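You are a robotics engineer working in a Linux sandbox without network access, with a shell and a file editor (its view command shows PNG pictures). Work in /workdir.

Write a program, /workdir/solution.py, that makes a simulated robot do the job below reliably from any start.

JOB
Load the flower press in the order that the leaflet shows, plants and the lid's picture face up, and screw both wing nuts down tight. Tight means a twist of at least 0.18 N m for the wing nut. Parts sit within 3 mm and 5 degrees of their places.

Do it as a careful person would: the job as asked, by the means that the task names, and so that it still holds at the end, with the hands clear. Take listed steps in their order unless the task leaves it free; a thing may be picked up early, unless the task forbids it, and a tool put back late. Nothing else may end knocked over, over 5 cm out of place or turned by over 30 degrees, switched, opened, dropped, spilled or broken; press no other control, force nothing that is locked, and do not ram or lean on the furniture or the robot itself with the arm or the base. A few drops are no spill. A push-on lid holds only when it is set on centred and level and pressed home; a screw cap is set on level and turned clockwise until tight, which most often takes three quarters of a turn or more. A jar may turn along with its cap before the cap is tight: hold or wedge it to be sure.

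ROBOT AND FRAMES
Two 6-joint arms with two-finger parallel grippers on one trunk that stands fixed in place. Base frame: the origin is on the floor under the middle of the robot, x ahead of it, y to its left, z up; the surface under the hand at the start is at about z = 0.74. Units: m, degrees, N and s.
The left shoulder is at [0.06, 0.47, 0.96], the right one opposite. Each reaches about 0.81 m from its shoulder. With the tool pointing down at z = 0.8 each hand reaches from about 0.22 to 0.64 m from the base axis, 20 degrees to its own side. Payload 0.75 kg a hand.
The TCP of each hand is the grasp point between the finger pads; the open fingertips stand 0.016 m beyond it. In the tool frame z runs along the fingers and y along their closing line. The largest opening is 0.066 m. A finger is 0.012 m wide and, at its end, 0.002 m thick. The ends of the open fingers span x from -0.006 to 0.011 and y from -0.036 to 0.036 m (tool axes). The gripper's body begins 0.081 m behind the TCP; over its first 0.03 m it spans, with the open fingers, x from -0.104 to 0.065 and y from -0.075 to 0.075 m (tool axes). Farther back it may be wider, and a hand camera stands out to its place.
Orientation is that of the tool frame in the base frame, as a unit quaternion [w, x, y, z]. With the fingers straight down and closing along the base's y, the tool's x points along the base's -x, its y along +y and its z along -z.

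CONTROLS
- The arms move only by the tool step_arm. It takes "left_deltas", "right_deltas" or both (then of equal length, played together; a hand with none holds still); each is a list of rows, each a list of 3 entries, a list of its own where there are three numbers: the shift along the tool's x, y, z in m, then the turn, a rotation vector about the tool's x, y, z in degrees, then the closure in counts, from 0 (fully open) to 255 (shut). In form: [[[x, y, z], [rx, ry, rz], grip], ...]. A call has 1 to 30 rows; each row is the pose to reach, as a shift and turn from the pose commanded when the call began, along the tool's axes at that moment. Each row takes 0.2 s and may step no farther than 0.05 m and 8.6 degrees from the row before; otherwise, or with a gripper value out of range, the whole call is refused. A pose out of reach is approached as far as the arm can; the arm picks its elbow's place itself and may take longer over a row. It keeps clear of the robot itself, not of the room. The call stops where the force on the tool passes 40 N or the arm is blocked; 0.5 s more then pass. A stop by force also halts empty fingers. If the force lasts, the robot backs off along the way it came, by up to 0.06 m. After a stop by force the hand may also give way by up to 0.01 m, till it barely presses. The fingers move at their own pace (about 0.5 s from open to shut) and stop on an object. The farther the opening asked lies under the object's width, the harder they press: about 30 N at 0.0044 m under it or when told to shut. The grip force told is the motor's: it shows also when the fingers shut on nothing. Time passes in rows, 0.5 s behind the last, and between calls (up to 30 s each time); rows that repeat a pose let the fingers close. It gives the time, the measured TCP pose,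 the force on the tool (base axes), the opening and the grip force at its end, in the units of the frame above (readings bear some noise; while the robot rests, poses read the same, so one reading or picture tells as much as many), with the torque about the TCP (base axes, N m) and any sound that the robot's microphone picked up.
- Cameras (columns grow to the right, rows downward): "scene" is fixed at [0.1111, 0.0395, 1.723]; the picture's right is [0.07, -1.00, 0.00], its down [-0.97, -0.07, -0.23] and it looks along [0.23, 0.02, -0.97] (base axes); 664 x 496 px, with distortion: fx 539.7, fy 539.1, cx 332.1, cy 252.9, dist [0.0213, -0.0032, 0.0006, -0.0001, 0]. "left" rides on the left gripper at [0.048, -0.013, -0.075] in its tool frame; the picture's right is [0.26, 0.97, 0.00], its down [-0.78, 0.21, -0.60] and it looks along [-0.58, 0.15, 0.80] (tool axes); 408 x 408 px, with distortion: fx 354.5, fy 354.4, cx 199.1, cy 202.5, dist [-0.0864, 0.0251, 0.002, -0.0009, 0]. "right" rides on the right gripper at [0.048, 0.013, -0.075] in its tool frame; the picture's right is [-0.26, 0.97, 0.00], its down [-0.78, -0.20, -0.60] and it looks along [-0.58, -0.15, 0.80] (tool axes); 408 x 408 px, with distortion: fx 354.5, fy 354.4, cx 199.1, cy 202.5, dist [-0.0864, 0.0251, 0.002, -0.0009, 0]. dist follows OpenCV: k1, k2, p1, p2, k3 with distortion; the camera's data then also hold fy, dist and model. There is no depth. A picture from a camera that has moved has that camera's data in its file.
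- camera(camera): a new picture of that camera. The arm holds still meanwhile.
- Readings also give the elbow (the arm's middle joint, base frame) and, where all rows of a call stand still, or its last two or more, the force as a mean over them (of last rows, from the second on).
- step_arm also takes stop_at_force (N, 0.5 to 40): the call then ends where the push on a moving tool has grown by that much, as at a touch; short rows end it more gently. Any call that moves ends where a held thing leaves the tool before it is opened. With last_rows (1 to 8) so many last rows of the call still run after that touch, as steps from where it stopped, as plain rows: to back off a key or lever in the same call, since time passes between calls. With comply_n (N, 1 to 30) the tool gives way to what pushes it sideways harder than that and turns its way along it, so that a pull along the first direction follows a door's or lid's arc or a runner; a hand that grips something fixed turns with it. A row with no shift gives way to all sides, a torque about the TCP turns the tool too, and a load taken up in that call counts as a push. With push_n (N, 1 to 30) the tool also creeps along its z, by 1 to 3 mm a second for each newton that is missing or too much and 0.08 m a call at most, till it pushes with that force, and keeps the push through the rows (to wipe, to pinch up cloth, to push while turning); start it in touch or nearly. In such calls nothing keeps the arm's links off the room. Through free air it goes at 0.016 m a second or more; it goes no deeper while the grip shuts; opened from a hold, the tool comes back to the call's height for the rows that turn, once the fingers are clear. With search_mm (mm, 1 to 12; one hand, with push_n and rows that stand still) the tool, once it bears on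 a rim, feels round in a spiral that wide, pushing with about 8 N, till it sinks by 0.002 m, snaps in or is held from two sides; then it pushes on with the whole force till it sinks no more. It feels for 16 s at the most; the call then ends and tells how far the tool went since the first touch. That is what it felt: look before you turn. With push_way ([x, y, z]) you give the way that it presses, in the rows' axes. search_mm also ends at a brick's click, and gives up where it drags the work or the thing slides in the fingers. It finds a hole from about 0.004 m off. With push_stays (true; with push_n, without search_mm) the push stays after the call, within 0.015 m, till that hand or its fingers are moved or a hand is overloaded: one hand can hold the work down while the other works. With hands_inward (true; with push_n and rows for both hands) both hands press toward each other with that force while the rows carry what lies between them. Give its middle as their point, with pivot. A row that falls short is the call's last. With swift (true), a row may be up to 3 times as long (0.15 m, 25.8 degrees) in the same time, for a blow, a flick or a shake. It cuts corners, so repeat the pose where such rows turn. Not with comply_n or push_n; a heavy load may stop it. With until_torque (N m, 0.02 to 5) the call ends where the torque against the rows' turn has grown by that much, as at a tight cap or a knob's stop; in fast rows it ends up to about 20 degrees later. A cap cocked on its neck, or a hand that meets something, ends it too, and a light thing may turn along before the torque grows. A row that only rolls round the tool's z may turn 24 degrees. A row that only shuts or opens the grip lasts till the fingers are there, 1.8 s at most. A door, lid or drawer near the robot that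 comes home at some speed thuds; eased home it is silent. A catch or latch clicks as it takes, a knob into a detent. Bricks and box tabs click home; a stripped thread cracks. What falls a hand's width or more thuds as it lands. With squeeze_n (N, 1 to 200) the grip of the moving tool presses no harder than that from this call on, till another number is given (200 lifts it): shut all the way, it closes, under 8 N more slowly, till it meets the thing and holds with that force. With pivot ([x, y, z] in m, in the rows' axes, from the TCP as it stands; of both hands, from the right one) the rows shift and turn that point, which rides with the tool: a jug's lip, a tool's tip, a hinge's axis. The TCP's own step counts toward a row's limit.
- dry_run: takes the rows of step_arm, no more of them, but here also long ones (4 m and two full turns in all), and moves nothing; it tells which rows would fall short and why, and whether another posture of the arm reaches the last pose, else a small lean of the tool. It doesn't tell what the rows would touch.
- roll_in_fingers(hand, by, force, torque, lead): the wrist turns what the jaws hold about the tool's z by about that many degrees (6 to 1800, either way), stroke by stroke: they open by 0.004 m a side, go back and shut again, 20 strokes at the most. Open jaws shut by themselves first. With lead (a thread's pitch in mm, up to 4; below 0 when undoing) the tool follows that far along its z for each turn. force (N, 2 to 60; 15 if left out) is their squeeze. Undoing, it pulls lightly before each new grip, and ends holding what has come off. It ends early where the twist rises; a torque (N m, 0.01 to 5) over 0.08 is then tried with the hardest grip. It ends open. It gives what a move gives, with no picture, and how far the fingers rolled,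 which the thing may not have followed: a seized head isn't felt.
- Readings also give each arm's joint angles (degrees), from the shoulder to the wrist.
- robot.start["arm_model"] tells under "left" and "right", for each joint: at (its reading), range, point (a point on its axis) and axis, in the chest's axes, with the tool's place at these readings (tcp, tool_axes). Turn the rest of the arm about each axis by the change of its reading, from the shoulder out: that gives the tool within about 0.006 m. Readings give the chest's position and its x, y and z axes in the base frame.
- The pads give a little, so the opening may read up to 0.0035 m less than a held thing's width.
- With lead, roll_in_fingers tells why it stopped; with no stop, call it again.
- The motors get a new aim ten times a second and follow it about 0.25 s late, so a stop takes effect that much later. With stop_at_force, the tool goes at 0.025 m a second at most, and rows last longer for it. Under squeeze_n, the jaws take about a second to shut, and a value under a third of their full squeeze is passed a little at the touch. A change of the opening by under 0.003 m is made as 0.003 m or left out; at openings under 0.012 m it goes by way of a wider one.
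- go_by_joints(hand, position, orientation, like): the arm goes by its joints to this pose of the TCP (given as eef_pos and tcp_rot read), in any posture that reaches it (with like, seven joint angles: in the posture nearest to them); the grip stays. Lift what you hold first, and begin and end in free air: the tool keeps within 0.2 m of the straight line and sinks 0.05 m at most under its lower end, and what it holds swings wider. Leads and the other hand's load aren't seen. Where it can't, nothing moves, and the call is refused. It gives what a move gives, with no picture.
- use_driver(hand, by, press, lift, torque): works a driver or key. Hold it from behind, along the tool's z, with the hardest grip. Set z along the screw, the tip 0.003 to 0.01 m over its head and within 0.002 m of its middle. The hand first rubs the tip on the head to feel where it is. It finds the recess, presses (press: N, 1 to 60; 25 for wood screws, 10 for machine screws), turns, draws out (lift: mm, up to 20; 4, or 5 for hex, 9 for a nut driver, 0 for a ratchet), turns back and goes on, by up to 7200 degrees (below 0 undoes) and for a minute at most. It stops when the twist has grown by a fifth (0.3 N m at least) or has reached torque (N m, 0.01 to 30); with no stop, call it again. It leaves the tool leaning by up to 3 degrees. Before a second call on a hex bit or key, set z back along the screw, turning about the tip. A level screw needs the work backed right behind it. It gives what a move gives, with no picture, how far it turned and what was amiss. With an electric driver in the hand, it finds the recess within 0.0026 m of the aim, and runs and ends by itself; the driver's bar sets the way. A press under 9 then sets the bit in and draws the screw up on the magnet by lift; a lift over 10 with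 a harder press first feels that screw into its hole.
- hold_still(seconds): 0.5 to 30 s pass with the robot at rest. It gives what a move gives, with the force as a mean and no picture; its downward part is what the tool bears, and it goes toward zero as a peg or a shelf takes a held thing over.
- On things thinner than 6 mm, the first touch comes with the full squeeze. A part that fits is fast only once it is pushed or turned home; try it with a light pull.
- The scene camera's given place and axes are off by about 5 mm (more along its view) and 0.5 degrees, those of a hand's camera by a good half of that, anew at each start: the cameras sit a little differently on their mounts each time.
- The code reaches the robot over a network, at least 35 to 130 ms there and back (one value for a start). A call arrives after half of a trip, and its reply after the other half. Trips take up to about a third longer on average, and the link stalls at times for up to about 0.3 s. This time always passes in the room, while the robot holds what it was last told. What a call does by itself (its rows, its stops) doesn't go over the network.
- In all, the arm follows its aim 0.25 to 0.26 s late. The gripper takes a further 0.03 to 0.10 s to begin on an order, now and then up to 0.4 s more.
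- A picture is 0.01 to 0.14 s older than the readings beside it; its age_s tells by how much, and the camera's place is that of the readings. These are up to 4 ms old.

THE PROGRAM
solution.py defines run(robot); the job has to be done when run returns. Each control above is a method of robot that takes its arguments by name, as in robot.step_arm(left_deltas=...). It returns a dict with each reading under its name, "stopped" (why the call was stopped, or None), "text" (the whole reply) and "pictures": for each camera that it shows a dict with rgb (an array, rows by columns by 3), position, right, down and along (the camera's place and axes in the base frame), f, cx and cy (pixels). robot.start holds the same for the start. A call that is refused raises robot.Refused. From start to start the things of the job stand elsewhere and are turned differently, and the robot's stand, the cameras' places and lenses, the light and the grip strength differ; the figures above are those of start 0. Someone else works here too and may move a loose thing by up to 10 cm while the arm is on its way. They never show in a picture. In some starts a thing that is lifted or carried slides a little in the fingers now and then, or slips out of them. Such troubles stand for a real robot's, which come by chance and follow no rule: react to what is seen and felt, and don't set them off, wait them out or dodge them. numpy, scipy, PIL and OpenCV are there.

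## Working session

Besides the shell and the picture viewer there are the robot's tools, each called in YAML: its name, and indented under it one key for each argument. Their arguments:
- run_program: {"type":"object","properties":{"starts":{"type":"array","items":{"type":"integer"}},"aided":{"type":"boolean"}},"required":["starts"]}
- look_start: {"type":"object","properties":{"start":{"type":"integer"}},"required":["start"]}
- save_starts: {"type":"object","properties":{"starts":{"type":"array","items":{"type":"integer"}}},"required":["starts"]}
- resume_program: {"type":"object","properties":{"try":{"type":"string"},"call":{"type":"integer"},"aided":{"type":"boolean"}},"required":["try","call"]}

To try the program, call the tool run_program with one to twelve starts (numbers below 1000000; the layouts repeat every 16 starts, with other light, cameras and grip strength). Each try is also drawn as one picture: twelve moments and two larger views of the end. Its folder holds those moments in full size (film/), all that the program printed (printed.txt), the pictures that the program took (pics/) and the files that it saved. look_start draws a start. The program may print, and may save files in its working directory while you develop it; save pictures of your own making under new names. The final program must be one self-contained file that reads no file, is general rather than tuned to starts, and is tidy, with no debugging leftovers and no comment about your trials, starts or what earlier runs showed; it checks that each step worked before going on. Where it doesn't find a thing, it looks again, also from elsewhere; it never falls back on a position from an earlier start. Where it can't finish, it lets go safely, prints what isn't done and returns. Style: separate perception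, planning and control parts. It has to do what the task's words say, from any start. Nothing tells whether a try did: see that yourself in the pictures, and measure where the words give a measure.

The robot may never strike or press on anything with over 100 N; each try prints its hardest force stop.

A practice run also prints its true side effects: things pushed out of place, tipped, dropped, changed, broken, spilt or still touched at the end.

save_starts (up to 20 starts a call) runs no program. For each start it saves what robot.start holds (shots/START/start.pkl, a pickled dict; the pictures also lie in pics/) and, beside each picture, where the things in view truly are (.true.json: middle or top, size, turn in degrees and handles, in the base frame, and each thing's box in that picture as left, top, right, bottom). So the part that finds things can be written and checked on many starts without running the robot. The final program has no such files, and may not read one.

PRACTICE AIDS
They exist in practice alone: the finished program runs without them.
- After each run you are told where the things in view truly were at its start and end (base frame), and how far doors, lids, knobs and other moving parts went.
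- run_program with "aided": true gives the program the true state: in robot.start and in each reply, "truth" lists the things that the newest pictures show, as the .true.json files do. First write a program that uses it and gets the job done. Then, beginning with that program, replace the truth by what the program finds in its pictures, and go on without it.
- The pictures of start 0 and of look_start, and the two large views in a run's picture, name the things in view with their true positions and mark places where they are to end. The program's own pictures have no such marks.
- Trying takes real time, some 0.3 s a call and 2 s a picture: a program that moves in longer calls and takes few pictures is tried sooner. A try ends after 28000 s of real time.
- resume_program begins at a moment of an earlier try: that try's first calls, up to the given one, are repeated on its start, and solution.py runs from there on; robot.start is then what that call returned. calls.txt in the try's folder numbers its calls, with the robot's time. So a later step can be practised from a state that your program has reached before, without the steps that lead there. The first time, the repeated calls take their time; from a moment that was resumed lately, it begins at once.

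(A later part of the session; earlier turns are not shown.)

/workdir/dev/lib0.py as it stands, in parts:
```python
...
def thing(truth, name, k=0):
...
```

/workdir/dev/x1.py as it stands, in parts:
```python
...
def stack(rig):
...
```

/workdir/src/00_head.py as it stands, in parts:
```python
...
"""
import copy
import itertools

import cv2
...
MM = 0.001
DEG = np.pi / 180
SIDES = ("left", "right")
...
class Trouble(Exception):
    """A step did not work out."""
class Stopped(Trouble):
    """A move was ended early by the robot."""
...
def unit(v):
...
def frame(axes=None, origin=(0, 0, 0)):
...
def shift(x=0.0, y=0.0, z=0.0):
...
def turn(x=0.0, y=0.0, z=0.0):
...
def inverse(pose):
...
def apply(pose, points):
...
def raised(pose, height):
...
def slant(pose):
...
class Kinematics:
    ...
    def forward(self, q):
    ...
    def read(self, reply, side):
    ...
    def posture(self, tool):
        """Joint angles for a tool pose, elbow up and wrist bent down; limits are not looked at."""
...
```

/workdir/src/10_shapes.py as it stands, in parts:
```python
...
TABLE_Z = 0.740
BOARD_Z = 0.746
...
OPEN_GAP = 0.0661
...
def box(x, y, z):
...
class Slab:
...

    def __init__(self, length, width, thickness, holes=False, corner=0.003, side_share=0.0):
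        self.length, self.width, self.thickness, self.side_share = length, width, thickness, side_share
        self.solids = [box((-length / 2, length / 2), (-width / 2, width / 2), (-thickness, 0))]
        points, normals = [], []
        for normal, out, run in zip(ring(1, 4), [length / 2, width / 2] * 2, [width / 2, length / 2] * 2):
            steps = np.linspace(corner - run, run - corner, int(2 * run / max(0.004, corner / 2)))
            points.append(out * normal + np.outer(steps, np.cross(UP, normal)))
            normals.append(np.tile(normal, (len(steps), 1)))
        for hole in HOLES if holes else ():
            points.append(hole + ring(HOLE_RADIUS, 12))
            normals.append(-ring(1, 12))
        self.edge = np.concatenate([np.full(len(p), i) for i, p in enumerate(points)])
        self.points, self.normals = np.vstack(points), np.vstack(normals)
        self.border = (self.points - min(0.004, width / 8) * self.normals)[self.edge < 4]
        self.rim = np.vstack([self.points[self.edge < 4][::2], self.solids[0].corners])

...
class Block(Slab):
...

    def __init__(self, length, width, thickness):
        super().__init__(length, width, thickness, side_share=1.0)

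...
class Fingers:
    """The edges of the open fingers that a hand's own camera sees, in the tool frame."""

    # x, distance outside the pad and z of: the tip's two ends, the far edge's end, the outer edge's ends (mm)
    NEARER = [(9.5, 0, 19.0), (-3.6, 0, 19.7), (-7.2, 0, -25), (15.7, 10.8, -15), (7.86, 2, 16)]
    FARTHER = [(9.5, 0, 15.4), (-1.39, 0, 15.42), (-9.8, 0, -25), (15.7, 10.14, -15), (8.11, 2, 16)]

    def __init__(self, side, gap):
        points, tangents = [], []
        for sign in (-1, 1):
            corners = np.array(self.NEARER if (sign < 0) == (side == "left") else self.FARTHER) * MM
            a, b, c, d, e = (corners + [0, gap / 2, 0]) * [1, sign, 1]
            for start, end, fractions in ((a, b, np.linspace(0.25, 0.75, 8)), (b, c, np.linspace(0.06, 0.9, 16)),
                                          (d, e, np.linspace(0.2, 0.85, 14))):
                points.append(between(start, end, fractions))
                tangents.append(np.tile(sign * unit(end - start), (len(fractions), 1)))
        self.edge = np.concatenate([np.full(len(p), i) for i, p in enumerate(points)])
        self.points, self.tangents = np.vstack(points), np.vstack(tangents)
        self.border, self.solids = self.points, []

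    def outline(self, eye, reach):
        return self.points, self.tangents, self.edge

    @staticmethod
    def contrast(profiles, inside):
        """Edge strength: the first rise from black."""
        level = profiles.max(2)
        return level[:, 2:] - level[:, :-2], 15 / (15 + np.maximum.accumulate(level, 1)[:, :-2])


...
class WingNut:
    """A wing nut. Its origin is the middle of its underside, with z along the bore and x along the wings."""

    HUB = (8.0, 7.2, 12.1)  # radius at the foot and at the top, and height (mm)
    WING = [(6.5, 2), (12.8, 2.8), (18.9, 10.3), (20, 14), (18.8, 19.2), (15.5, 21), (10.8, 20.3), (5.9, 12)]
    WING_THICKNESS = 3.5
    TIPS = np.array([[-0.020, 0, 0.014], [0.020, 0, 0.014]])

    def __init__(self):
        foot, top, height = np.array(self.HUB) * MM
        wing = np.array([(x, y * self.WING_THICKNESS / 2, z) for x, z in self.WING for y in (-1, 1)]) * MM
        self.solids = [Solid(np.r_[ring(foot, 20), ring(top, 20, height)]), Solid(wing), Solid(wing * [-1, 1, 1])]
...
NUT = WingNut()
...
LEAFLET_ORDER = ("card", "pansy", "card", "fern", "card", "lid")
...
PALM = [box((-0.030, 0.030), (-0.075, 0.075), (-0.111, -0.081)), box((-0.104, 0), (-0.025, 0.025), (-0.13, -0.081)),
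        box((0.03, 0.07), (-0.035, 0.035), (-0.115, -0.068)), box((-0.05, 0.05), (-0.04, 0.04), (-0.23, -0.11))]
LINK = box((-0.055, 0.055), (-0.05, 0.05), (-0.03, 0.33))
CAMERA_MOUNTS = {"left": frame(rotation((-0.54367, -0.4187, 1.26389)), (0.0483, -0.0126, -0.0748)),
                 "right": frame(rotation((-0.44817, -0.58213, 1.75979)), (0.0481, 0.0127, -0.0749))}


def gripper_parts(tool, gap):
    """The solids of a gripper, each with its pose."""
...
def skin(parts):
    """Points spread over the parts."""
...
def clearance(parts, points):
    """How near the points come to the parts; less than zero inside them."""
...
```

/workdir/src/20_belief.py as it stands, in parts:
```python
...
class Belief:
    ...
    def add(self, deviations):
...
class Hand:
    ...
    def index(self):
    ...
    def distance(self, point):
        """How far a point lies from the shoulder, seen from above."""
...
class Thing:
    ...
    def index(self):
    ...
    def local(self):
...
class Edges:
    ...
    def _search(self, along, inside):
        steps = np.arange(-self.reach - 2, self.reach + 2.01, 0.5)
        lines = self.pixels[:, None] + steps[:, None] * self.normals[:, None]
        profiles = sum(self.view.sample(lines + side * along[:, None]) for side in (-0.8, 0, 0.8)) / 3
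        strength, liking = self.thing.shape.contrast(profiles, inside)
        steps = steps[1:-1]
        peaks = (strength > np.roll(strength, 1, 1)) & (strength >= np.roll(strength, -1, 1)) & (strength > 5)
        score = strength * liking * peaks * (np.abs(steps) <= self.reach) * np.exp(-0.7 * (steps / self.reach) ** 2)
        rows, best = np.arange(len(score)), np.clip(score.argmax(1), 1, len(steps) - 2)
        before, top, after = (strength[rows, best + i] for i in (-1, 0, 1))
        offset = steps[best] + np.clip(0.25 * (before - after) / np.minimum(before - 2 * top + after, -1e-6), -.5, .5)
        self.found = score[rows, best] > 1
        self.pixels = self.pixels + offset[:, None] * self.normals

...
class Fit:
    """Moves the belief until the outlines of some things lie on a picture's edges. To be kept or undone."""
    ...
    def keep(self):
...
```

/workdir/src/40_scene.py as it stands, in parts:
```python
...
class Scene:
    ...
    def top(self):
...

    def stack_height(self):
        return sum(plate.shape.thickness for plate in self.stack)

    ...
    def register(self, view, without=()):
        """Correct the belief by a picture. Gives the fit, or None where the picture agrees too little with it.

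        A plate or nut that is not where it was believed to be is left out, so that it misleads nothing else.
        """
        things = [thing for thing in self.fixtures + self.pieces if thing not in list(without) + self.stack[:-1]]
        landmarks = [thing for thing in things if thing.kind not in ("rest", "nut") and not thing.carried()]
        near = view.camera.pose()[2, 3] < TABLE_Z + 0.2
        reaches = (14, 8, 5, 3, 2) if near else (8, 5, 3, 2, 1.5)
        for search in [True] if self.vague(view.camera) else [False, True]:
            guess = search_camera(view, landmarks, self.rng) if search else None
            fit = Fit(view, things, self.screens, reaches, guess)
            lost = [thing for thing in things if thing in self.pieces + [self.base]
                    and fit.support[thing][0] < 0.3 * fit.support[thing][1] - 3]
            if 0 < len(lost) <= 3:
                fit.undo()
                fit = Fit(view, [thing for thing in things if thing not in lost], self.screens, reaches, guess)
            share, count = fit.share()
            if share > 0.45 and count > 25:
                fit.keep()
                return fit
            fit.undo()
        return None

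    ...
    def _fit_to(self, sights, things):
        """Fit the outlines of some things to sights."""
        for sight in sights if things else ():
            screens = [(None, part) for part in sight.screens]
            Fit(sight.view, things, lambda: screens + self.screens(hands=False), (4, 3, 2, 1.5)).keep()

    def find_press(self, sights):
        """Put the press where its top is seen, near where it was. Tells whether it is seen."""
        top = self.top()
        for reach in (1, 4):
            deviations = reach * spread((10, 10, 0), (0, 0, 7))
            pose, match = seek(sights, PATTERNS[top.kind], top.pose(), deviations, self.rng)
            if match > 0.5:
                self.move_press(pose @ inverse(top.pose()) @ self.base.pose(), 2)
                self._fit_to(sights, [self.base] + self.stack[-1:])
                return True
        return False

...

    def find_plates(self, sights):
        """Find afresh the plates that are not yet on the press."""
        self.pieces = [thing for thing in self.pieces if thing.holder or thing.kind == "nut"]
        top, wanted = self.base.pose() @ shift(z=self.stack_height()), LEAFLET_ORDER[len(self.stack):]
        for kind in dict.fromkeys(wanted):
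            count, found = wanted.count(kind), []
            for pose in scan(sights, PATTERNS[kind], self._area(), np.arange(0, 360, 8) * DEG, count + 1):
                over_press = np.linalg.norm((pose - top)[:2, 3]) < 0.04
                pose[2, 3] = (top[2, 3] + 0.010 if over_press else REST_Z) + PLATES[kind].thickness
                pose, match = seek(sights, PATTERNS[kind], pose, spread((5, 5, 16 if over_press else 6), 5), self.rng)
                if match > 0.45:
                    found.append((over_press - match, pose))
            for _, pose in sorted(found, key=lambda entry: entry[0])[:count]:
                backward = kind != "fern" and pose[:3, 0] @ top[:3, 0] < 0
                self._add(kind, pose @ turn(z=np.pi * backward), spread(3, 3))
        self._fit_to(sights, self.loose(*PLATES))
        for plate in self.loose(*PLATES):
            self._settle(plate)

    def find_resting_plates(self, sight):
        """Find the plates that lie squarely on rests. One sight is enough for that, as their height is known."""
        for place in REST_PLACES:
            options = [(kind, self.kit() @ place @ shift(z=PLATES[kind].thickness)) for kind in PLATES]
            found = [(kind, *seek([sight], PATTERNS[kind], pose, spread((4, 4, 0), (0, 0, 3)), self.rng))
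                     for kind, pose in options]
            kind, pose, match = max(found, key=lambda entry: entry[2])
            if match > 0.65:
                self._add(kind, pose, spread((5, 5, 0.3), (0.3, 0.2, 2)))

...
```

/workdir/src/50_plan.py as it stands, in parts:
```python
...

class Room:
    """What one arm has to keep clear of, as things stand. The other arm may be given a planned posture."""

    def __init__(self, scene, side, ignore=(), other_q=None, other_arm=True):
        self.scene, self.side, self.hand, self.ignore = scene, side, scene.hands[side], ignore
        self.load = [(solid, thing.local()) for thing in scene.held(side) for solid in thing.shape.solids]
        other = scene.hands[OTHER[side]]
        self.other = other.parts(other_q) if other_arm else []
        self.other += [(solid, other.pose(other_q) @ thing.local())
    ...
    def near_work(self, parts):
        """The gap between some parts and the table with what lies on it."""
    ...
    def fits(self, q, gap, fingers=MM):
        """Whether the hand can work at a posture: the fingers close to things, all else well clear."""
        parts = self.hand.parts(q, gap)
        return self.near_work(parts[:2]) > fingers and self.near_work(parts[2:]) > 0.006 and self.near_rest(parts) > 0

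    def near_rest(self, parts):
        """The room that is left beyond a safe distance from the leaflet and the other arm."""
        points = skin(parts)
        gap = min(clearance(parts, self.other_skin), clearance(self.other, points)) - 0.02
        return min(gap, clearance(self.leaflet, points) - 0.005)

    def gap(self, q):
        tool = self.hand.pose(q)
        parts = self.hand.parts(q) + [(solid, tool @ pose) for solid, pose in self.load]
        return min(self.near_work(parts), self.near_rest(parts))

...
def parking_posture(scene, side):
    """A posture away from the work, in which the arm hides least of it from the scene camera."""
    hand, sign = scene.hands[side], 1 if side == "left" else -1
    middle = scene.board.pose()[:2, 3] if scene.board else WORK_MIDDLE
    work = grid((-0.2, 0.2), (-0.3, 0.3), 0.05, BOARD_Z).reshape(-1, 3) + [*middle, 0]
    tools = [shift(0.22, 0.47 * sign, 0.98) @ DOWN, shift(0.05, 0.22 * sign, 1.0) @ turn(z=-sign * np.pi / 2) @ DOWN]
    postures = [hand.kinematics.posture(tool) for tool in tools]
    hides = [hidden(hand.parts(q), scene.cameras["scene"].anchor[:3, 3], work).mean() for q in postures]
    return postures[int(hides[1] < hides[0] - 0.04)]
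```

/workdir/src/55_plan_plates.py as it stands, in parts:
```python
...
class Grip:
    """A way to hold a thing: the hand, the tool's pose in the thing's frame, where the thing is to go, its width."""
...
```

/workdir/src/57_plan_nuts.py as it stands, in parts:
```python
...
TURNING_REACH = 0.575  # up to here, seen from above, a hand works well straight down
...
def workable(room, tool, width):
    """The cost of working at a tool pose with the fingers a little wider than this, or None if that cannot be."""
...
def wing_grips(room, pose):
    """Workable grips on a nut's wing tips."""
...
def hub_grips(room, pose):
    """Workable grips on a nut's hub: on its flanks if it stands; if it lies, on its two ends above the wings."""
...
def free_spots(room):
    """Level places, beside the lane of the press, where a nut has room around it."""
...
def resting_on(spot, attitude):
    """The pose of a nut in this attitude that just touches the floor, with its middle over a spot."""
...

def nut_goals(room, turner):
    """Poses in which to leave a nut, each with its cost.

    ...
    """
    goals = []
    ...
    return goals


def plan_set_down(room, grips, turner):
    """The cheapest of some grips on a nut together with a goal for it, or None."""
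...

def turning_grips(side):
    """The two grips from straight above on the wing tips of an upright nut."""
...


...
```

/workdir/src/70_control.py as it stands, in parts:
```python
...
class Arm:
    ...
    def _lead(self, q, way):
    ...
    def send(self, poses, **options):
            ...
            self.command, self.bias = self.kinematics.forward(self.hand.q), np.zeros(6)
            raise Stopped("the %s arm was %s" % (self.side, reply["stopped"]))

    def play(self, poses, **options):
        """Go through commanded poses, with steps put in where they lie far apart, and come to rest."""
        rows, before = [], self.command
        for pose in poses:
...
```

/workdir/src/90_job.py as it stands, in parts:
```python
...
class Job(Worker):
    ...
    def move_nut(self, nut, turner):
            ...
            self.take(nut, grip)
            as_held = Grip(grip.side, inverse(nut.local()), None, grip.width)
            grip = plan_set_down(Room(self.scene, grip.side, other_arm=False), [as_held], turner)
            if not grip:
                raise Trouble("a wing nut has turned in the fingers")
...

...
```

View /workdir/view/m.png

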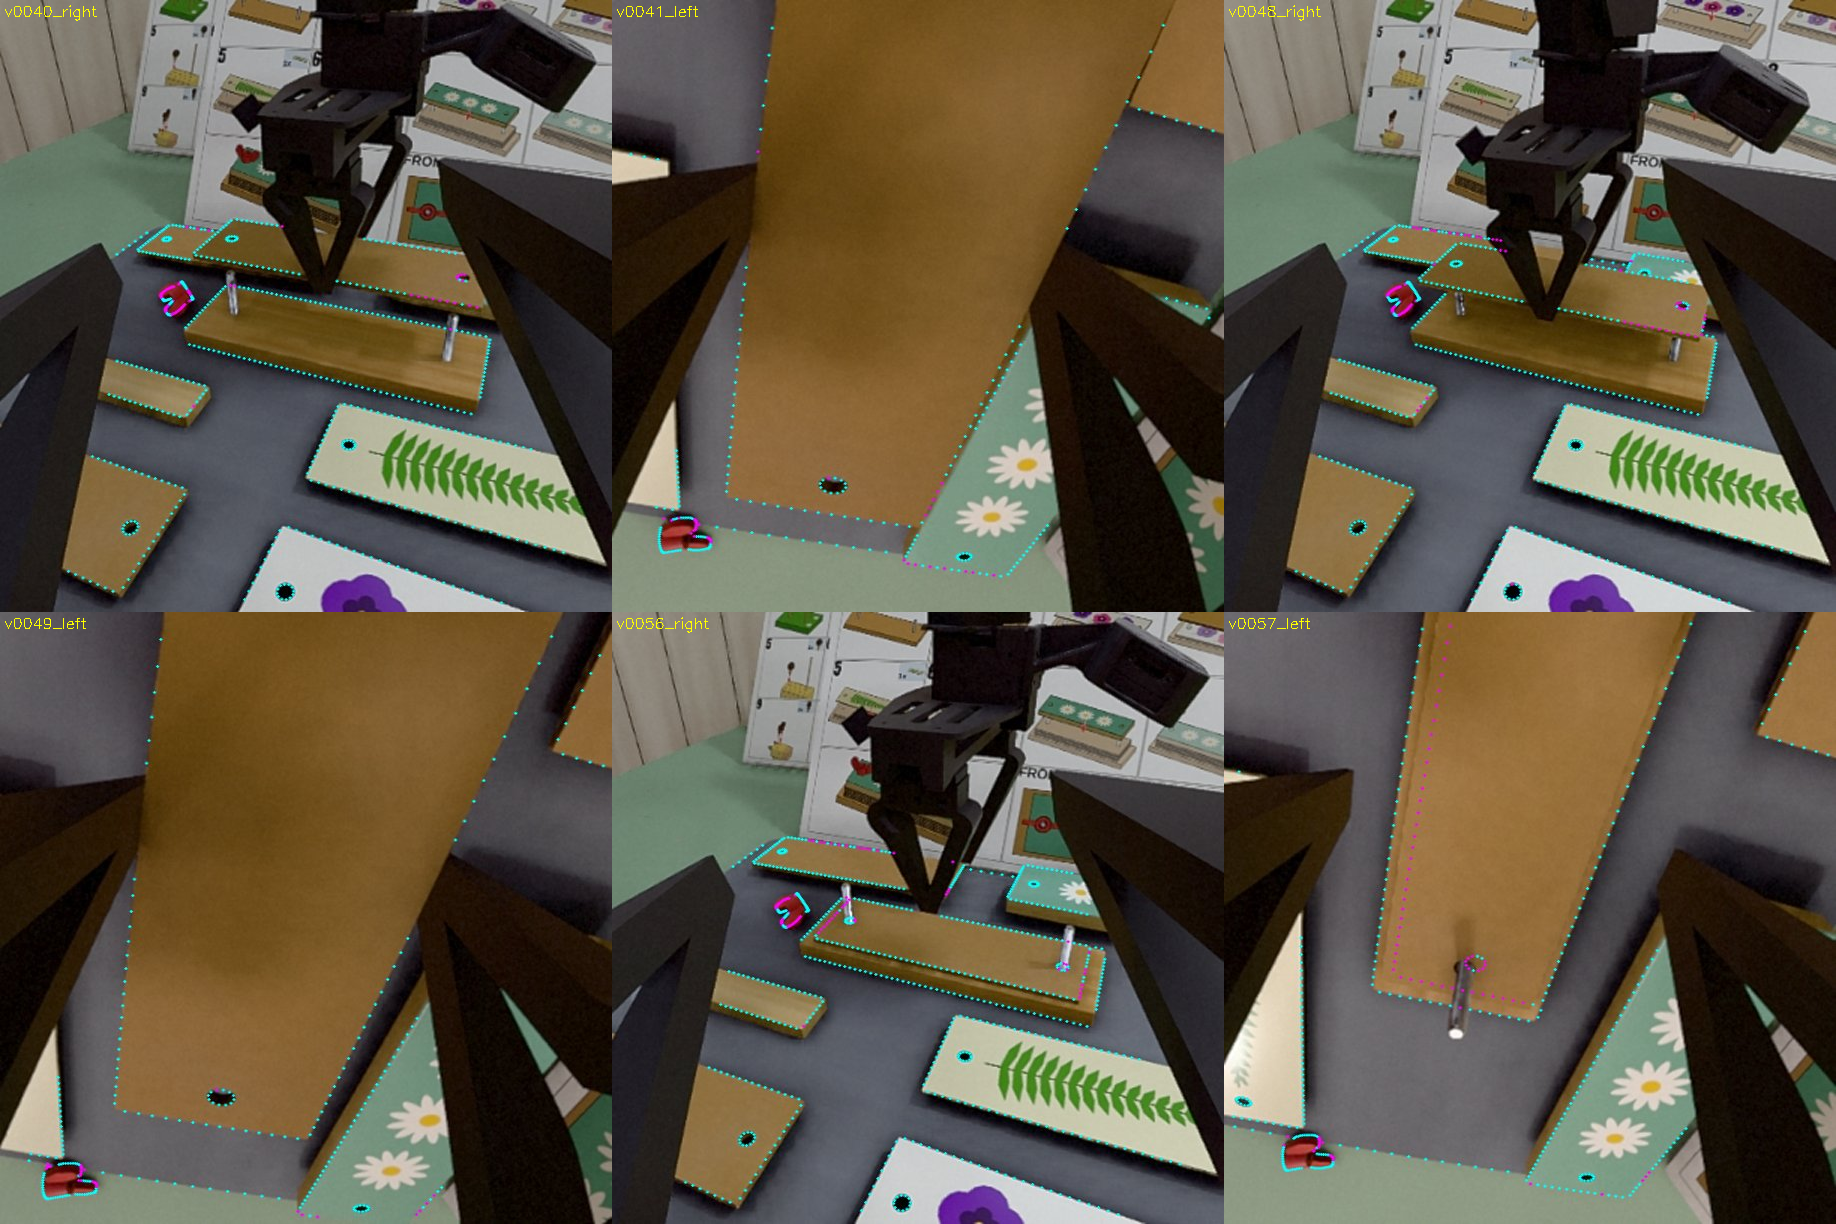

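```bash
cd /workdir; grep -v " pic " runs/029_start6/log.txt | cut -c1-200 | awk '$1>=500' | head -120; python3 dev/q4.py | tail -30
```

```text
 500 1000      vs lid[0 0 0] y0 t0/0 base[0 0 0] y-1 t0/0
 500 1000    SEAT lid@[500 204 785] t0
 500 1000    -> True
 500 1000  EXAMINE nut@[435 -46 749] t98
 507 1014  => nut@[435 -46 747] t92
 507 1014    vs nut[0 1 0] y1 t92/96
 507 1014  EXAMINE nut@[521 332 757] t116
 514 1037  => nut@[521 332 759] t117
 514 1037    vs nut[1 0 1] y2 t117/118
 514 1037  MOVE_NUT nut@[435 -46 747] t92 left
 514 1037    TAKE nut@[435 -46 747] t92 grip(right w40 lean86 x-0 c14.3)->[325 117 759] t28 lean59
 521 1057        vs nut[0 1 0] y-0 t93/96
 523 1059        vs nut[0 0 1] y-0 t94/96
 531 1067        vs nut[-1  0  1] y-1 t95/96
 531 1067    SET_DOWN nut@[436 -47 793] t95 grip(right w40 lean87 x0 c11.8)->[325 117 759] t28 lean59
 534 1077        vs nut[-1  0  0] y-0 t29/31
 536 1080      TEXT right hand out of reach, approached as far as the arm can: row 2 (row 2: the arm would meet the robot's body; short by 0.005 m and 0.0 degrees)
 537 1081      TEXT right hand out of reach, approached as far as the arm can: row 2 (row 2: the arm would meet the robot's body; short by 0.003 m and 0.0 degrees)
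 538 1082      TEXT right hand out of reach, approached as far as the arm can: row 2 (row 2: the arm would meet the robot's body; short by 0.004 m and 0.0 degrees)
 539 1083      TEXT right hand out of reach, approached as far as the arm can: row 2 (row 2: the arm would meet the robot's body; short by 0.003 m and 0.0 degrees)
 542 1088  EXAMINE nut@[325 117 759] t28
 550 1116    !! a nut is not where it was
 550 1116  PRINT Trying again, as a nut is not where it was
 550 1116  RECOVER
 556 1126  SURVEY
 577 1178    FIND_PRESS 
 577 1178    -> True
 577 1178  => base@[501 205 758] t0 nut@[295 105 754] t97 nut@[520 332 759] t120
 577 1178    vs nut[0 1 0] y-0 t97/96 nut[0 0 1] y-1 t120/118
 577 1178  EXAMINE nut@[295 105 754] t97
 582 1200    TEXT left hand out of reach, approached as far as the arm can: row 13 (row 13: the arm would meet the robot's body; short by 0.004 m and 0.0 degrees)
 584 1200  => nut@[295 104 755] t95
 584 1200    vs nut[0 0 1] y-1 t95/96
 584 1200  EXAMINE nut@[520 332 759] t120
 591 1219  => nut@[519 332 759] t121
 591 1219    vs nut[0 0 1] y-0 t121/118
 591 1219  MOVE_NUT nut@[295 104 755] t95 left
 591 1219    TAKE nut@[295 104 755] t95 grip(left w40 lean53 x1 c4.2)->[373 206 747] t10 lean43
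 594 1236      TEXT left hand out of reach, approached as far as the arm can: row 10 (row 10: the arm would meet the robot's body; short by 0.003 m and 0.0 degrees)
 597 1237        vs nut[0 0 1] y-0 t95/96
 598 1239      TEXT left hand out of reach, approached as far as the arm can: row 5 (row 5: the arm would meet the robot's body; short by 0.012 m and 0.0 degrees)
 599 1239        vs nut[0 0 1] y-1 t94/96
 600 1244      TEXT left hand out of reach, approached as far as the arm can: row 16 (row 16: the arm would meet the robot's body; short by 0.007 m and 0.0 degrees)
 601 1249      TEXT left hand out of reach, approached as far as the arm can: row 24 (row 24: the arm would meet the robot's body; short by 0.005 m and 0.0 degrees)
 602 1250      TEXT left hand out of reach, approached as far as the arm can: row 1 (row 1: the arm would meet the robot's body; short by 0.003 m and 0.0 degrees)
 604 1256      TEXT left hand out of reach, approached as far as the arm can: row 2 (row 2: the arm would meet the robot's body; short by 0.005 m and 0.0 degrees)
 606 1262      TEXT left hand out of reach, approached as far as the arm can: row 2 (row 2: the arm would meet the robot's body; short by 0.005 m and 0.0 degrees)
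 608 1269      TEXT left hand out of reach, approached as far as the arm can: row 1 (row 1: the arm would meet the robot's body; short by 0.003 m and 0.0 degrees)
 610 1272      !! the left hand does not hold what it should
 610 1272    !! the left hand does not hold what it should
 610 1272  PRINT Trying again, as the left hand does not hold what it should
 610 1272  RECOVER
 616 1282  SURVEY
 624 1302    TEXT left hand out of reach, approached as far as the arm can: row 4 (row 4: joint 5 at its end (1 is at the shoulder); short by 0.006 m and 0.0 degrees)
 626 1304    TEXT left hand out of reach, approached as far as the arm can: row 1 (row 1: joint 5 at its end (1 is at the shoulder); short by 0.041 m and 4.0 degrees)
 629 1308    TEXT left hand out of reach, approached as far as the arm can: row 5 (row 5: joint 5 at its end (1 is at the shoulder); short by 0.034 m and 2.0 degrees)
 639 1332    FIND_PRESS 
 639 1332    -> True
 639 1332  => base@[501 205 758] t0 nut@[295 107 747] t69 nut@[520 332 759] t118
 639 1332    vs nut[ 0  2 -3] y2 t69/96 nut[0 0 1] y-1 t118/118
 639 1332  EXAMINE nut@[295 107 747] t69
 641 1341    TEXT left hand out of reach, approached as far as the arm can: row 6 (row 6: joint 5 at its end (1 is at the shoulder); short by 0.036 m and 8.0 degrees)
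 649 1360  => nut@[295 104 751] t94
 649 1360    vs nut[ 0  0 -2] y0 t94/96
 649 1360  EXAMINE nut@[521 331 758] t116
 651 1365    TEXT left hand out of reach, approached as far as the arm can: row 6 (row 6: joint 5 at its end (1 is at the shoulder); short by 0.039 m and 6.0 degrees)
 654 1367    TEXT left hand out of reach, approached as far as the arm can: row 1 (row 1: joint 5 at its end (1 is at the shoulder); short by 0.02 m and 7.0 degrees)
 657 1370  => nut@[520 332 755] t82
 657 1370    vs nut[-1  1  4] y1 t82/118
 657 1370  MOVE_NUT nut@[295 104 751] t94 left
 657 1370    TAKE nut@[295 104 751] t94 grip(left w40 lean58 x0 c4.5)->[373 206 747] t10 lean48
 658 1374      TEXT left hand out of reach, approached as far as the arm can: row 4 (row 4: joint 5 at its end (1 is at the shoulder); short by 0.029 m and 6.0 degrees)
 659 1376      TEXT left hand out of reach, approached as far as the arm can: row 4 (row 4: joint 5 at its end (1 is at the shoulder); short by 0.008 m and 3.0 degrees)
 663 1378        vs nut[ 1  1 -2] y1 t95/96
 664 1380      TEXT left hand out of reach, approached as far as the arm can: row 1 (row 1: joint 5 at its end (1 is at the shoulder); short by 0.026 m and 8.0 degrees)
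 668 1392      _SEARCH nut@[296 105 752] t95 [296.1 105.1 751.5] 
 668 1392      -> False
 668 1392        vs nut[ 1  1 -2] y1 t95/96
 668 1392      !! the nut is not where it was
 668 1392    !! the nut is not where it was
 668 1392  PRINT Trying again, as the nut is not where it was
 668 1392  RECOVER
 670 1395    TEXT left hand out of reach, approached as far as the arm can: row 5 (row 5: the arm is stretched; short by 0.005 m and 0.0 degrees)
 674 1401  SURVEY
 675 1402    TEXT left hand out of reach, approached as far as the arm can: row 1 (row 1: the arm is stretched; short by 0.037 m and 4.0 degrees)
 676 1403    TEXT left hand out of reach, approached as far as the arm can: row 1 (row 1: the arm is stretched; short by 0.034 m and 6.0 degrees)
 683 1424    TEXT left hand out of reach, approached as far as the arm can: row 23 (row 23: the arm would meet the robot's body; short by 0.005 m and 8.0 degrees)
 684 1425    TEXT left hand out of reach, approached as far as the arm can: row 1 (row 1: the arm would meet the robot's body; short by 0.008 m and 4.0 degrees)
 687 1428    TEXT left hand out of reach, approached as far as the arm can: row 8 (row 8: joint 2 at its end (1 is at the shoulder); short by 0.037 m and 8.0 degrees)
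 689 1430    TEXT left hand out of reach, approached as far as the arm can: row 1 (row 1: joint 2 at its end (1 is at the shoulder); short by 0.02 m and 7.0 degrees)
 690 1431    TEXT left hand out of reach, approached as far as the arm can: row 2 (row 2: joint 2 at its end (1 is at the shoulder); short by 0.029 m and 6.0 degrees)
 698 1451    FIND_PRESS 
 698 1451    -> True
 698 1451  => base@[501 205 758] t0 nut@[295 104 754] t99 nut@[521 330 758] t113
 698 1451    vs nut[ 1  0 -1] y-1 t99/96 nut[ 0 -1  1] y1 t113/118
 698 1451  EXAMINE nut@[295 104 754] t99
 700 1459    TEXT left hand out of reach, approached as far as the arm can: row 11 (row 11: the arm would meet the robot's body; short by 0.015 m and 4.0 degrees)
 701 1460    TEXT left hand out of reach, approached as far as the arm can: row 2 (row 2: joint 6 at its end (1 is at the shoulder); short by 0.013 m and 1.0 degrees)
 703 1462    TEXT left hand out of reach, approached as far as the arm can: row 1 (row 1: joint 6 at its end (1 is at the shoulder); short by 0.019 m and 7.0 degrees)
 704 1462    TEXT left hand out of reach, approached as far as the arm can: row 2 (row 2: the arm would meet the robot's body; short by 0.01 m and 2.0 degrees)
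 705 1462    !! a nut is not where it was
 705 1462  PRINT Trying again, as a nut is not where it was
 705 1462  RECOVER
 707 1465    TEXT left hand out of reach, approached as far as the arm can: row 1 (row 1: joint 6 at its end (1 is at the shoulder); short by 0.032 m and 6.0 degrees)
 711 1471  SURVEY
 712 1472    TEXT left hand out of reach, approached as far as the arm can: row 1 (row 1: the arm would meet the robot's body; short by 0.007 m and 1.0 degrees)
 713 1475    TEXT stops so far: 1, the hardest at 40 N stopped in row 11 (left hand): the force on the tool passed its limit at 40 N (the readings are from after the stop); the commanded pose is now t
 713 1475    !! the left arm was stopped in row 11 (left hand): the force on the tool passed its limit at 40 N (the readings are from after the stop); the commanded pose is now the measured one
 713 1475  PRINT Trying again, as the left arm was stopped in row 11 (left hand): the force on the tool passed its limit at 40 N (the readings are from after the stop); the commanded pose is now the m
 713 1475  RECOVER
 714 1476    TEXT stops so far: 1, the hardest at 40 N
 715 1478    TEXT stops so far: 1, the hardest at 40 N
 716 1479    TEXT stops so far: 1, the hardest at 40 N
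 717 1480    TEXT stops so far: 1, the hardest at 40 N
 718 1482    TEXT stops so far: 1, the hardest at 40 N
 719 1484    TEXT stops so far: 1, the hardest at 40 N
 719 1484  SURVEY
 720 1489    TEXT stops so far: 1, the hardest at 40 N
 721 1494    TEXT stops so far: 1, the hardest at 40 N
 722 1497    TEXT stops so far: 1, the hardest at 40 N
13 ['card', 'card', 'card']
14 ['card', 'card', 'card', 'pansy', 'fern']
15 ['card', 'card', 'card']
40 ['card', 'card', 'card']
base end away 35 median -0.32 sd 0.23
base end facing 39 median -0.48 sd 0.25
base long away 39 median -0.50 sd 0.20
base long facing 39 median -0.40 sd 0.17
card end away 92 median 0.10 sd 0.15
card end facing 33 median 0.42 sd 0.38
card long away 83 median 0.15 sd 0.18
card long facing 82 median 0.20 sd 0.15
lid end away 12 median -0.17 sd 0.13
lid end facing 8 median -0.02 sd 0.06
lid long away 12 median -0.12 sd 0.10
lid long facing 12 median 0.10 sd 0.13
pansy end away 2 median 0.12 sd 0.07
pansy end facing 5 median 0.18 sd 0.08
pansy long away 2 median 0.12 sd 0.06
pansy long facing 8 median 0.16 sd 0.09
fern end away 6 median -0.04 sd 0.11
fern end facing 10 median 0.15 sd 0.17
fern long away 9 median 0.13 sd 0.13
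fern long facing 6 median 0.09 sd 0.10
rest end away 26 median 0.05 sd 0.48
rest end facing 17 median 0.02 sd 0.41
rest long away 39 median -0.05 sd 0.34
rest long facing 31 median 0.06 sd 0.32
board end away 43 median -0.04 sd 0.47
board long away 44 median 0.04 sd 0.51
```

```bash
cd /workdir; python3 - <<'E'
import re
def sub(f,a,b,n=1):
    s=open(f).read(); assert s.count(a)>=1,(f,a); open(f,'w').write(s.replace(a,b) if n==0 else s.replace(a,b,n))
# body
sub('src/10_shapes.py','''LINK = box((-0.055, 0.055), (-0.05, 0.05), (-0.03, 0.33))
''','''LINK = box((-0.055, 0.055), (-0.05, 0.05), (-0.03, 0.33))
TRUNK = [(solid, np.eye(4)) for solid in [box((-0.3, 0.18), (-0.7, 0.7), (0.6, 0.835))]
         + [box((-0.1, 0.2), (y - 0.11, y + 0.11), (0.6, 0.955)) for y in (-0.47, 0.47)]]
''')
sub('src/50_plan.py','''        return self.near_work(parts[:2]) > fingers and self.near_work(parts[2:]) > 0.006 and self.near_rest(parts) > 0

    def near_rest(self, parts):
        """The room that is left beyond a safe distance from the leaflet and the other arm."""
        points = skin(parts)
        gap = min(clearance(parts, self.other_skin), clearance(self.other, points)) - 0.02
        return min(gap, clearance(self.leaflet, points) - 0.005)
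''','''        return (self.near_trunk(q) > 0 and self.near_work(parts[:2]) > fingers and self.near_work(parts[2:]) > 0.006
                and self.near_rest(parts) > 0)

    def near_trunk(self, q):
        """The room that is left between the gripper and the robot's own trunk, as the robot reckons it."""
        parts = gripper_parts(self.hand.kinematics.forward(q), OPEN_GAP)
        return min(clearance(TRUNK, skin(parts)), clearance(parts, TRUNK_SKIN)) - 0.008

    def near_rest(self, parts):
        """The room that is left beyond a safe distance from the leaflet and the other arm."""
        points = skin(parts)
        gap = min(clearance(parts, self.other_skin), clearance(self.other, points)) - 0.02
        return min(gap, clearance(self.leaflet, points) - 0.005)
''')
sub('src/50_plan.py','return min(self.near_work(parts), self.near_rest(parts))','return min(self.near_work(parts), self.near_rest(parts), self.near_trunk(q))')
sub('src/50_plan.py','shift(0.22, 0.47 * sign, 0.98)','shift(0.22, 0.47 * sign, 1.0)')
sub('src/50_plan.py','''class Room:''','''TRUNK_SKIN = skin(TRUNK)


class Room:''')
# short rows
sub('src/70_control.py','''            raise Stopped("the %s arm was %s" % (self.side, reply["stopped"]))
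''','''            raise Stopped("the %s arm was %s" % (self.side, reply["stopped"]))
        if "out of reach" in reply["text"]:
            self.command = self.kinematics.forward(self.hand.q + self._lead(self.hand.q, 0))
            raise Trouble("the %s arm fell short of a pose" % self.side)
''')
# swell
sub('src/10_shapes.py','''    def __init__(self, length, width, thickness, holes=False, corner=0.003, side_share=0.0):
''','''    SWELL = 0.1  # by so many pixels its edges are seen too far out

    def __init__(self, length, width, thickness, holes=False, corner=0.003, side_share=0.0):
''')
sub('src/10_shapes.py','''    def __init__(self, length, width, thickness):
        super''','''    SWELL = -0.5

    def __init__(self, length, width, thickness):
        super''')
sub('src/10_shapes.py','''    # x, distance outside the pad''','''    SWELL = 0.0
    # x, distance outside the pad''')
sub('src/10_shapes.py','''    HUB = (8.0''','''    SWELL = 0.0
    HUB = (8.0''')
sub('src/20_belief.py','self.pixels = self.pixels + offset[:, None] * self.normals','self.pixels = self.pixels + (offset[:, None] - self.thing.shape.SWELL) * self.normals')
E
python3 dev/q4.py | tail -26 | head -12; (python3 dev/n1.py turn > /tmp/turn.txt &) ; python3 dev/n1.py nuts; cat /tmp/turn.txt
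```

```text
base end away 35 median 0.16 sd 0.36
base end facing 39 median 0.04 sd 0.25
base long away 39 median -0.08 sd 0.19
base long facing 39 median 0.15 sd 0.21
card end away 92 median 0.03 sd 0.15
card end facing 33 median 0.35 sd 0.39
card long away 83 median 0.09 sd 0.17
card long facing 82 median 0.09 sd 0.15
lid end away 12 median -0.26 sd 0.15
lid end facing 8 median -0.10 sd 0.09
lid long away 12 median -0.22 sd 0.10
lid long facing 12 median 0.01 sd 0.15
0 tilt 97 l: | l w40 m2.4 pick 36 place 51 rest 9 [   1. -208.  -11.] OK 1.9s
0 tilt 112 l: | r w40 m4.5 pick 12 place 34 rest 89 [ 204. -201.   -4.] | r w40 m1.7 pick 30 place 37 rest 89 [  93. -204.   -4.] | l w12 m-15.1 pick 6 place 11 rest 89 [  -5. -166.   -4.] | l w12 m-15.1 pick 6 place 11 rest 89 [  -5. -166.   -4.] 10.9s
1 tilt 95 l: | l w40 m1.3 pick 15 place 55 rest 27 [-205.  -87.   -8.] OK 2.3s
1 tilt 96 l: | r w40 m2.0 pick 48 place 39 rest 9 [   2. -176.  -11.] OK 1.9s
2 tilt 94 l: | l w40 m-0.2 pick 24 place 50 rest 19 [-203.  -87.   -9.] OK 2.1s
2 tilt 94 r: | r w40 m2.4 pick 37 place 48 rest 9 [ 198. -175.  -11.] OK 1.8s
4 tilt 93 l: | l w40 m2.4 pick 6 place 60 rest 27 [-144. -177.    1.] OK 3.5s
4 tilt 114 r: | r w40 m4.7 pick 6 place 30 rest 89 [ 193. -218.   -4.] | r w40 m1.7 pick 42 place 44 rest 9 [ 198. -210.  -11.] OK 3.1s
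5 tilt 113 l: | l w40 m3.8 pick 36 place 57 rest 19 [-203.  -87.   -9.] OK 1.7s
5 tilt 94 l: | r w40 m0.8 pick 12 place 4 rest 89 [ 204. -201.   -4.] | r w40 m1.7 pick 30 place 37 rest 89 [ 148. -204.   -4.] | l w12 m-15.1 pick 6 place 11 rest 89 [  -6. -123.   -4.] | l w40 m1.9 pick 42 place 44 rest 9 [  0. -89. -11.] 10.0s
6 tilt 115 l: | l w40 m3.4 pick 36 place 51 rest 27 [  -1. -136.   -8.] OK 3.0s
6 tilt 94 l: | r w40 m1.0 pick 13 place 61 rest 27 [ 145. -175.    1.] OK 2.0s
8 tilt 113 l: | l w40 m3.9 pick 30 place 55 rest 27 [-205.  -87.   -8.] OK 1.1s
8 tilt 95 l: | r w40 m2.6 pick 31 place 45 rest 19 [   3. -210.   -9.] OK 2.5s
9 tilt 127 l: | l w40 m2.9 pick 24 place 13 rest 89 [-209.  -82.   -4.] | l w40 m1.7 pick 36 place 50 rest 9 [-202.  -87.  -11.] OK 4.4s
9 tilt 98 r: | r w12 m-14.8 pick 13 place 0 rest 89 [ 206. -167.   -4.] | r w12 m-14.8 pick 11 place 1 rest 89 [ 206. -167.   -4.] | r w12 m-14.8 pick 11 place 1 rest 89 [ 206. -167.   -4.] | r w12 m-14.8 pick 11 place 1 rest 89 [ 206. -167.   -4.] 7.6s
13 tilt 95 l: | l w40 m1.5 pick 36 place 49 rest 9 [-202.  -87.  -11.] OK 1.8s
13 tilt 95 r: | r w40 m1.9 pick 18 place 50 rest 27 [ 196. -177.   -8.] OK 2.5s
14 tilt 130 l: | l w40 m3.5 pick 26 place 17 rest 89 [ -8. -80.  -4.] | l w40 m1.7 pick 36 place 50 rest 9 [  0. -89. -11.] OK 3.4s
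14 tilt 117 l: | l w40 m3.7 pick 36 place 53 rest 27 [  80. -131.   -8.] OK 4.4s
15 tilt 98 l: | l w40 m1.0 pick 11 place 8 rest 89 [  -8. -169.   -4.] | l w40 m1.7 pick 42 place 44 rest 9 [  -2. -175.  -11.] OK 3.5s
0 | l [-0.03 -0.01] r0.460 (l lean0 x0 [-0.03 -0.01]) | l [-0.03 -0.01] r0.560 (l lean0 x0 [-0.03 -0.01])
1 | l [-0.02 -0.03] r0.469 (l lean0 x0 [-0.02 -0.03]) | l [-0.02 -0.03] r0.557 (l lean0 x0 [-0.02 -0.03])
2 | l [0. 0.] r0.560 | r [ 0.08 -0.03] r0.555 (l lean24 x-15 [ 0.08 -0.03])
3 | l [-0.03 -0.01] r0.460 (l lean0 x0 [-0.03 -0.01]) | l [-0.03 -0.01] r0.560 (l lean0 x0 [-0.03 -0.01])
4 | l [-0.03 -0.03] r0.558 (l lean24 x-15 [-0.03 -0.03]) | r [ 0.13 -0.03] r0.564 (l lean48 x-45 [ 0.13 -0.03])
5 | l [0. 0.] r0.462 | l [0. 0.] r0.556
6 | l [0. 0.] r0.484 | l [0. 0.] r0.561
7 | l [-0.07 -0.03] r0.469 (l lean8 x0 [-0.07 -0.03]) | l [-0.07 -0.03] r0.557 (l lean8 x0 [-0.07 -0.03])
8 | l [-0.06 -0.03] r0.467 (l lean8 x0 [-0.06 -0.03]) | l [-0.06 -0.03] r0.556 (l lean8 x0 [-0.06 -0.03])
9 | l [0. 0.] r0.559 | r [ 0.08 -0.03] r0.555 (l lean24 x-15 [ 0.08 -0.03])
10 | l [-0.03 -0.01] r0.460 (l lean0 x0 [-0.03 -0.01]) | l [-0.03 -0.01] r0.560 (l lean0 x0 [-0.03 -0.01])
11 | l [0. 0.] r0.559 | r [ 0.08 -0.03] r0.555 (l lean24 x-15 [ 0.08 -0.03])
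12 | l [0. 0.] r0.544 | r [ 0.09 -0.03] r0.558 (l lean24 x-15 [ 0.09 -0.03])
13 | l [0. 0.] r0.559 | r [ 0.08 -0.03] r0.556 (l lean24 x-15 [ 0.08 -0.03])
14 | l [0. 0.] r0.438 | l [0. 0.] r0.522
15 | l [-0.03 -0.03] r0.491 (l lean8 x0 [-0.03 -0.03]) | l [-0.03 -0.03] r0.559 (l lean8 x0 [-0.03 -0.03])
```

```bash
cd /workdir; python3 - <<'E'
def sub(f,a,b,n=1):
    s=open(f).read(); assert s.count(a)>=1,(f,a); open(f,'w').write(s.replace(a,b) if n==0 else s.replace(a,b,n))
s=open('src/57_plan_nuts.py').read()
a=s.index('def nut_goals');b=s.index('def turning_grips')
s=s[:a]+'''def upright_goals(room, turner, most):
    """Upright poses for a nut, each with its cost; best are those in reach of the hand that is to turn it.

    A nut that leans a little drops onto its foot, so leans of up to most degrees are allowed.
    """
    goals = []
    for spot in free_spots(room):
        reach, narrow = room.scene.hands[turner].distance(spot), spot[2] > BOARD_Z + MM
        cost = 2 * abs(reach - 0.42) + (3 + 20 * (reach - TURNING_REACH)) * (reach > TURNING_REACH - 0.015)
        for yaw, lean in itertools.product(range(0, 360, 15), range(-most, most + 1, 7)):
            attitude = turn(z=yaw * DEG) @ turn(x=lean * DEG)
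            goals.append((cost + (lean / (8 if narrow else 12)) ** 2 + narrow, resting_on(spot, attitude)))
    return goals


def lying_goals(room, turner):
    """Poses of a nut lying on its hub, each with its cost; best point their wings to the hand that is to turn it."""
    goals, hand = [], room.scene.hands[turner]
    for spot, yaw in itertools.product(free_spots(room), range(0, 360, 30)):
        pose = resting_on(spot, turn(z=yaw * DEG) @ turn(x=90 * DEG))
        toward = pose[:3, 2] @ unit((hand.kinematics.shoulder - spot) * [1, 1, 0])
        if spot[2] < BOARD_Z + MM:
            goals.append((6 * abs(hand.distance(spot) - 0.48) + 1 - toward, pose))
    return goals


def set_downs(room, grips, goals):
    """For each goal that can be reached, the cheapest of some grips on a nut with that goal; the cheapest first."""
    costs, poses = np.array([cost for cost, _ in goals]), np.array([pose for _, pose in goals]).reshape(-1, 4, 4)
    palm, arm, pairs = np.vstack([solid.corners for solid in PALM]), room.hand.kinematics, []
    for grip in grips:
        tools = poses @ grip.tool
        corners = palm @ tools[:, :3, :3].transpose(0, 2, 1) + tools[:, None, :3, 3]
        wrists = tools[:, :3, :3] @ arm.wrist_in_tool + tools[:, :3, 3]
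        hopeful = ((corners[..., 2].min(1) > TABLE_Z + 0.005) & (TRUNK[0][0].distance(corners).min(1) > 0)
                   & (np.linalg.norm(wrists - arm.shoulder, axis=1) < arm.upper + arm.fore))
        leans = np.arccos(np.clip(-tools[:, 2, 2], -1, 1))
        pairs += [(grip.cost + costs[i] + (leans[i] / (35 * DEG)) ** 2, grip, i) for i in np.flatnonzero(hopeful)]
    reached = set()
    for cost, grip, i in sorted(pairs, key=lambda pair: pair[0]):
        tool = raised(poses[i] @ grip.tool, MM)
        if i not in reached and room.hand.posture(tool, margin=1.0) is not None \\
                and workable(room, tool, grip.width) is not None:
            reached.add(i)
            yield Grip(room.side, grip.tool, poses[i], grip.width, cost)


def plan_nut_move(scene, nut, turner):
    """The next pick and place on the way to having a nut upright for the hand that is to turn it, or None.

    A nut that cannot be stood up well from where it lies is first laid where, and how, it can.
    """
    rooms = [Room(scene, side, ignore=[nut], other_arm=False) for side in SIDES]

    def moves(pose, goals):
        return heapq.merge(*[set_downs(room, wing_grips(room, pose) + hub_grips(room, pose), goals) for room in rooms],
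                           key=lambda grip: grip.cost)

    upright = upright_goals(rooms[0], turner, 21)
    direct = next(moves(nut.pose(), upright), None)
    for grip in () if direct else itertools.islice(moves(nut.pose(), lying_goals(rooms[0], turner)), 30):
        spot = np.r_[apply(grip.goal, NUT.middle)[:2], apply(grip.goal, NUT.corners)[:, 2].min()]
        at_rest = [resting_on(spot, frame(grip.goal[:3, :3]) @ turn(x=6 * DEG) @ turn(z=roll * DEG)) for roll in (11, -11)]
        if all(next(moves(pose, upright), None) for pose in at_rest):
            return grip
    return direct or next(moves(nut.pose(), upright_goals(rooms[0], turner, 28)), None)


'''+s[b:]
open('src/57_plan_nuts.py','w').write(s)
sub('src/00_head.py','import copy\n','import copy\nimport heapq\n')
sub('src/90_job.py','''            as_held = Grip(grip.side, inverse(nut.local()), None, grip.width)
            grip = plan_set_down(Room(self.scene, grip.side, other_arm=False), [as_held], turner)
''','''            room = Room(self.scene, grip.side, other_arm=False)
            goals = upright_goals(room, turner, 28) if slant(grip.goal) < 45 * DEG else [(0, grip.goal)]
            grip = next(set_downs(room, [Grip(grip.side, inverse(nut.local()), None, grip.width)], goals), None)
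''')
E
python3 dev/n1.py nuts
```

```text
0 tilt 97 l: | l w40 m2.4 pick 36 place 54 rest 6 [   1. -209.  -11.] OK 2.2s
0 tilt 112 l: | r w40 m4.5 pick 12 place 34 rest 89 [ 10. -87.  -4.] | l w40 m1.7 pick 36 place 53 rest 6 [   0. -209.  -11.] OK 14.8s
1 tilt 95 l: | l w40 m1.3 pick 15 place 62 rest 20 [-144.  -87.   -0.] OK 1.7s
1 tilt 96 l: | r w40 m2.0 pick 48 place 41 rest 6 [   1. -176.  -11.] OK 1.8s
2 tilt 94 l: | l w40 m-0.2 pick 24 place 56 rest 13 [-202.  -87.  -10.] OK 1.9s
2 tilt 94 r: | r w40 m2.4 pick 37 place 51 rest 6 [ 199. -176.  -11.] OK 2.5s
4 tilt 93 l: | l w40 m2.8 pick 0 place 11 rest 89 [  10. -210.   -4.] | l w40 m1.7 pick 36 place 53 rest 6 [-201. -131.  -11.] OK 10.7s
4 tilt 114 r: | r w40 m4.7 pick 6 place 30 rest 89 [ 135. -201.   -4.] | r w40 m1.9 pick 42 place 40 rest 13 [ 198. -211.  -10.] OK 7.7s
5 tilt 113 l: | l w40 m3.8 pick 36 place 56 rest 20 [-204.  -87.   -9.] OK 1.7s
5 tilt 94 l: | r w40 m0.8 pick 13 place 10 rest 89 [  95. -131.   -4.] | l w40 m1.8 pick 24 place 51 rest 20 [  1. -90.  -9.] OK 12.3s
6 tilt 115 l: | l w40 m3.4 pick 36 place 58 rest 20 [-204.  -87.   -9.] OK 1.6s
6 tilt 94 l: | r w40 m1.3 pick 11 place 5 rest 89 [ 209. -170.   -4.] | r w40 m2.1 pick 18 place 57 rest 20 [  88. -174.   -0.] OK 17.0s
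8 tilt 113 l: | l w40 m3.9 pick 18 place 5 rest 89 [   5. -122.   -4.] | l w40 m1.8 pick 24 place 51 rest 20 [  -0. -206.   -9.] OK 8.4s
8 tilt 95 l: | r w40 m2.6 pick 31 place 51 rest 13 [   1. -133.  -10.] OK 2.2s
9 tilt 127 l: | l w40 m2.9 pick 24 place 13 rest 89 [  10. -210.   -4.] | l w40 m1.7 pick 36 place 53 rest 6 [-201.  -87.  -11.] OK 13.3s
9 tilt 98 r: | r w12 m-14.8 pick 13 place 0 rest 89 [195. -78.  -4.] | r w40 m0.6 pick 18 place 57 rest 20 [ 203. -174.   -9.] OK 8.2s
13 tilt 95 l: | l w40 m1.5 pick 36 place 52 rest 6 [-201.  -87.  -11.] OK 2.3s
13 tilt 95 r: | r w40 m1.9 pick 18 place 57 rest 20 [ 143. -176.   -0.] OK 2.0s
14 tilt 130 l: | l w40 m3.5 pick 26 place 17 rest 89 [ 145. -122.   -4.] | l w40 m1.9 pick 36 place 46 rest 13 [ 142. -132.  -10.] OK 9.9s
14 tilt 117 l: | l w40 m3.7 pick 36 place 60 rest 20 [  82. -172.   -0.] OK 2.0s
15 tilt 98 l: | l w40 m1.0 pick 11 place 8 rest 89 [  9. -82.  -4.] | l w40 m1.7 pick 36 place 53 rest 6 [   0. -176.  -11.] OK 11.0s
```

```bash
cd /workdir; python3 - <<'E'
def sub(f,a,b,n=1):
    s=open(f).read(); assert s.count(a)>=1,(f,a); open(f,'w').write(s.replace(a,b) if n==0 else s.replace(a,b,n))
f='src/40_scene.py'
sub(f,'''    def stack_height(self):''','''    def marks(self):
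        """What the press is known by: its base, and its top plate unless that is a card, which looks like the base."""
        return [self.base] + [plate for plate in self.stack[-1:] if plate.kind != "card"]

    def stack_height(self):''')
sub(f,'''        things = [thing for thing in self.fixtures + self.pieces if thing not in list(without) + self.stack[:-1]]
''','''        unseen = set(self.stack).difference(self.marks()).union(without)
        things = [thing for thing in self.fixtures + self.pieces if thing not in unseen]
''')
sub(f,'''        """Fit the outlines of some things to sights."""
        for sight in sights if things else ():
            screens = [(None, part) for part in sight.screens]
            Fit(sight.view, things, lambda: screens + self.screens(hands=False), (4, 3, 2, 1.5)).keep()
''','''        """Fit the outlines of some things to sights. Gives the share of them that was found."""
        counts = np.array([0, 1])
        for sight in sights if things else ():
            screens = [(None, part) for part in sight.screens]
            fit = Fit(sight.view, things, lambda: screens + self.screens(hands=False), (4, 3, 2, 1.5))
            fit.keep()
            counts += np.sum(list(fit.support.values()), 0)
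        return counts[0] / counts[1]
''')
sub(f,'''        top = self.top()
        for reach in (1, 4):''','''        top = self.marks()[-1]
        for reach in (1, 4):''')
sub(f,"self._fit_to(sights, [self.base] + self.stack[-1:])","self._fit_to(sights, self.marks())")
s=open(f).read()
a=s.index('    def find_plates');b=s.index('    def find_resting_plates')
s=s[:a]+'''    def find_plates(self, sights):
        """Find afresh the plates that are not yet counted to the stack."""
        self.pieces = [thing for thing in self.pieces if thing in self.stack or thing.kind == "nut"]
        wanted, chosen = LEAFLET_ORDER[len(self.stack):], []
        for kind in dict.fromkeys(wanted):
            found = []
            for merit, plate in self._candidates(sights, kind, wanted.count(kind) + 2):
                merit += self._fit_to(sights, [plate])
                if merit > 1 and plate.kind == kind:
                    found.append((merit, plate))
                if DBG_PLATES is not None: DBG_PLATES.append((kind,round(merit,2),plate.pose()[:3,3]*1000,slant(plate.pose())/DEG))
            chosen += [plate for _, plate in sorted(found, key=lambda entry: -entry[0])[:wanted.count(kind)]]
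        self.pieces += chosen
'''+s[b:]
E
echo
```

```text
(no output)
```

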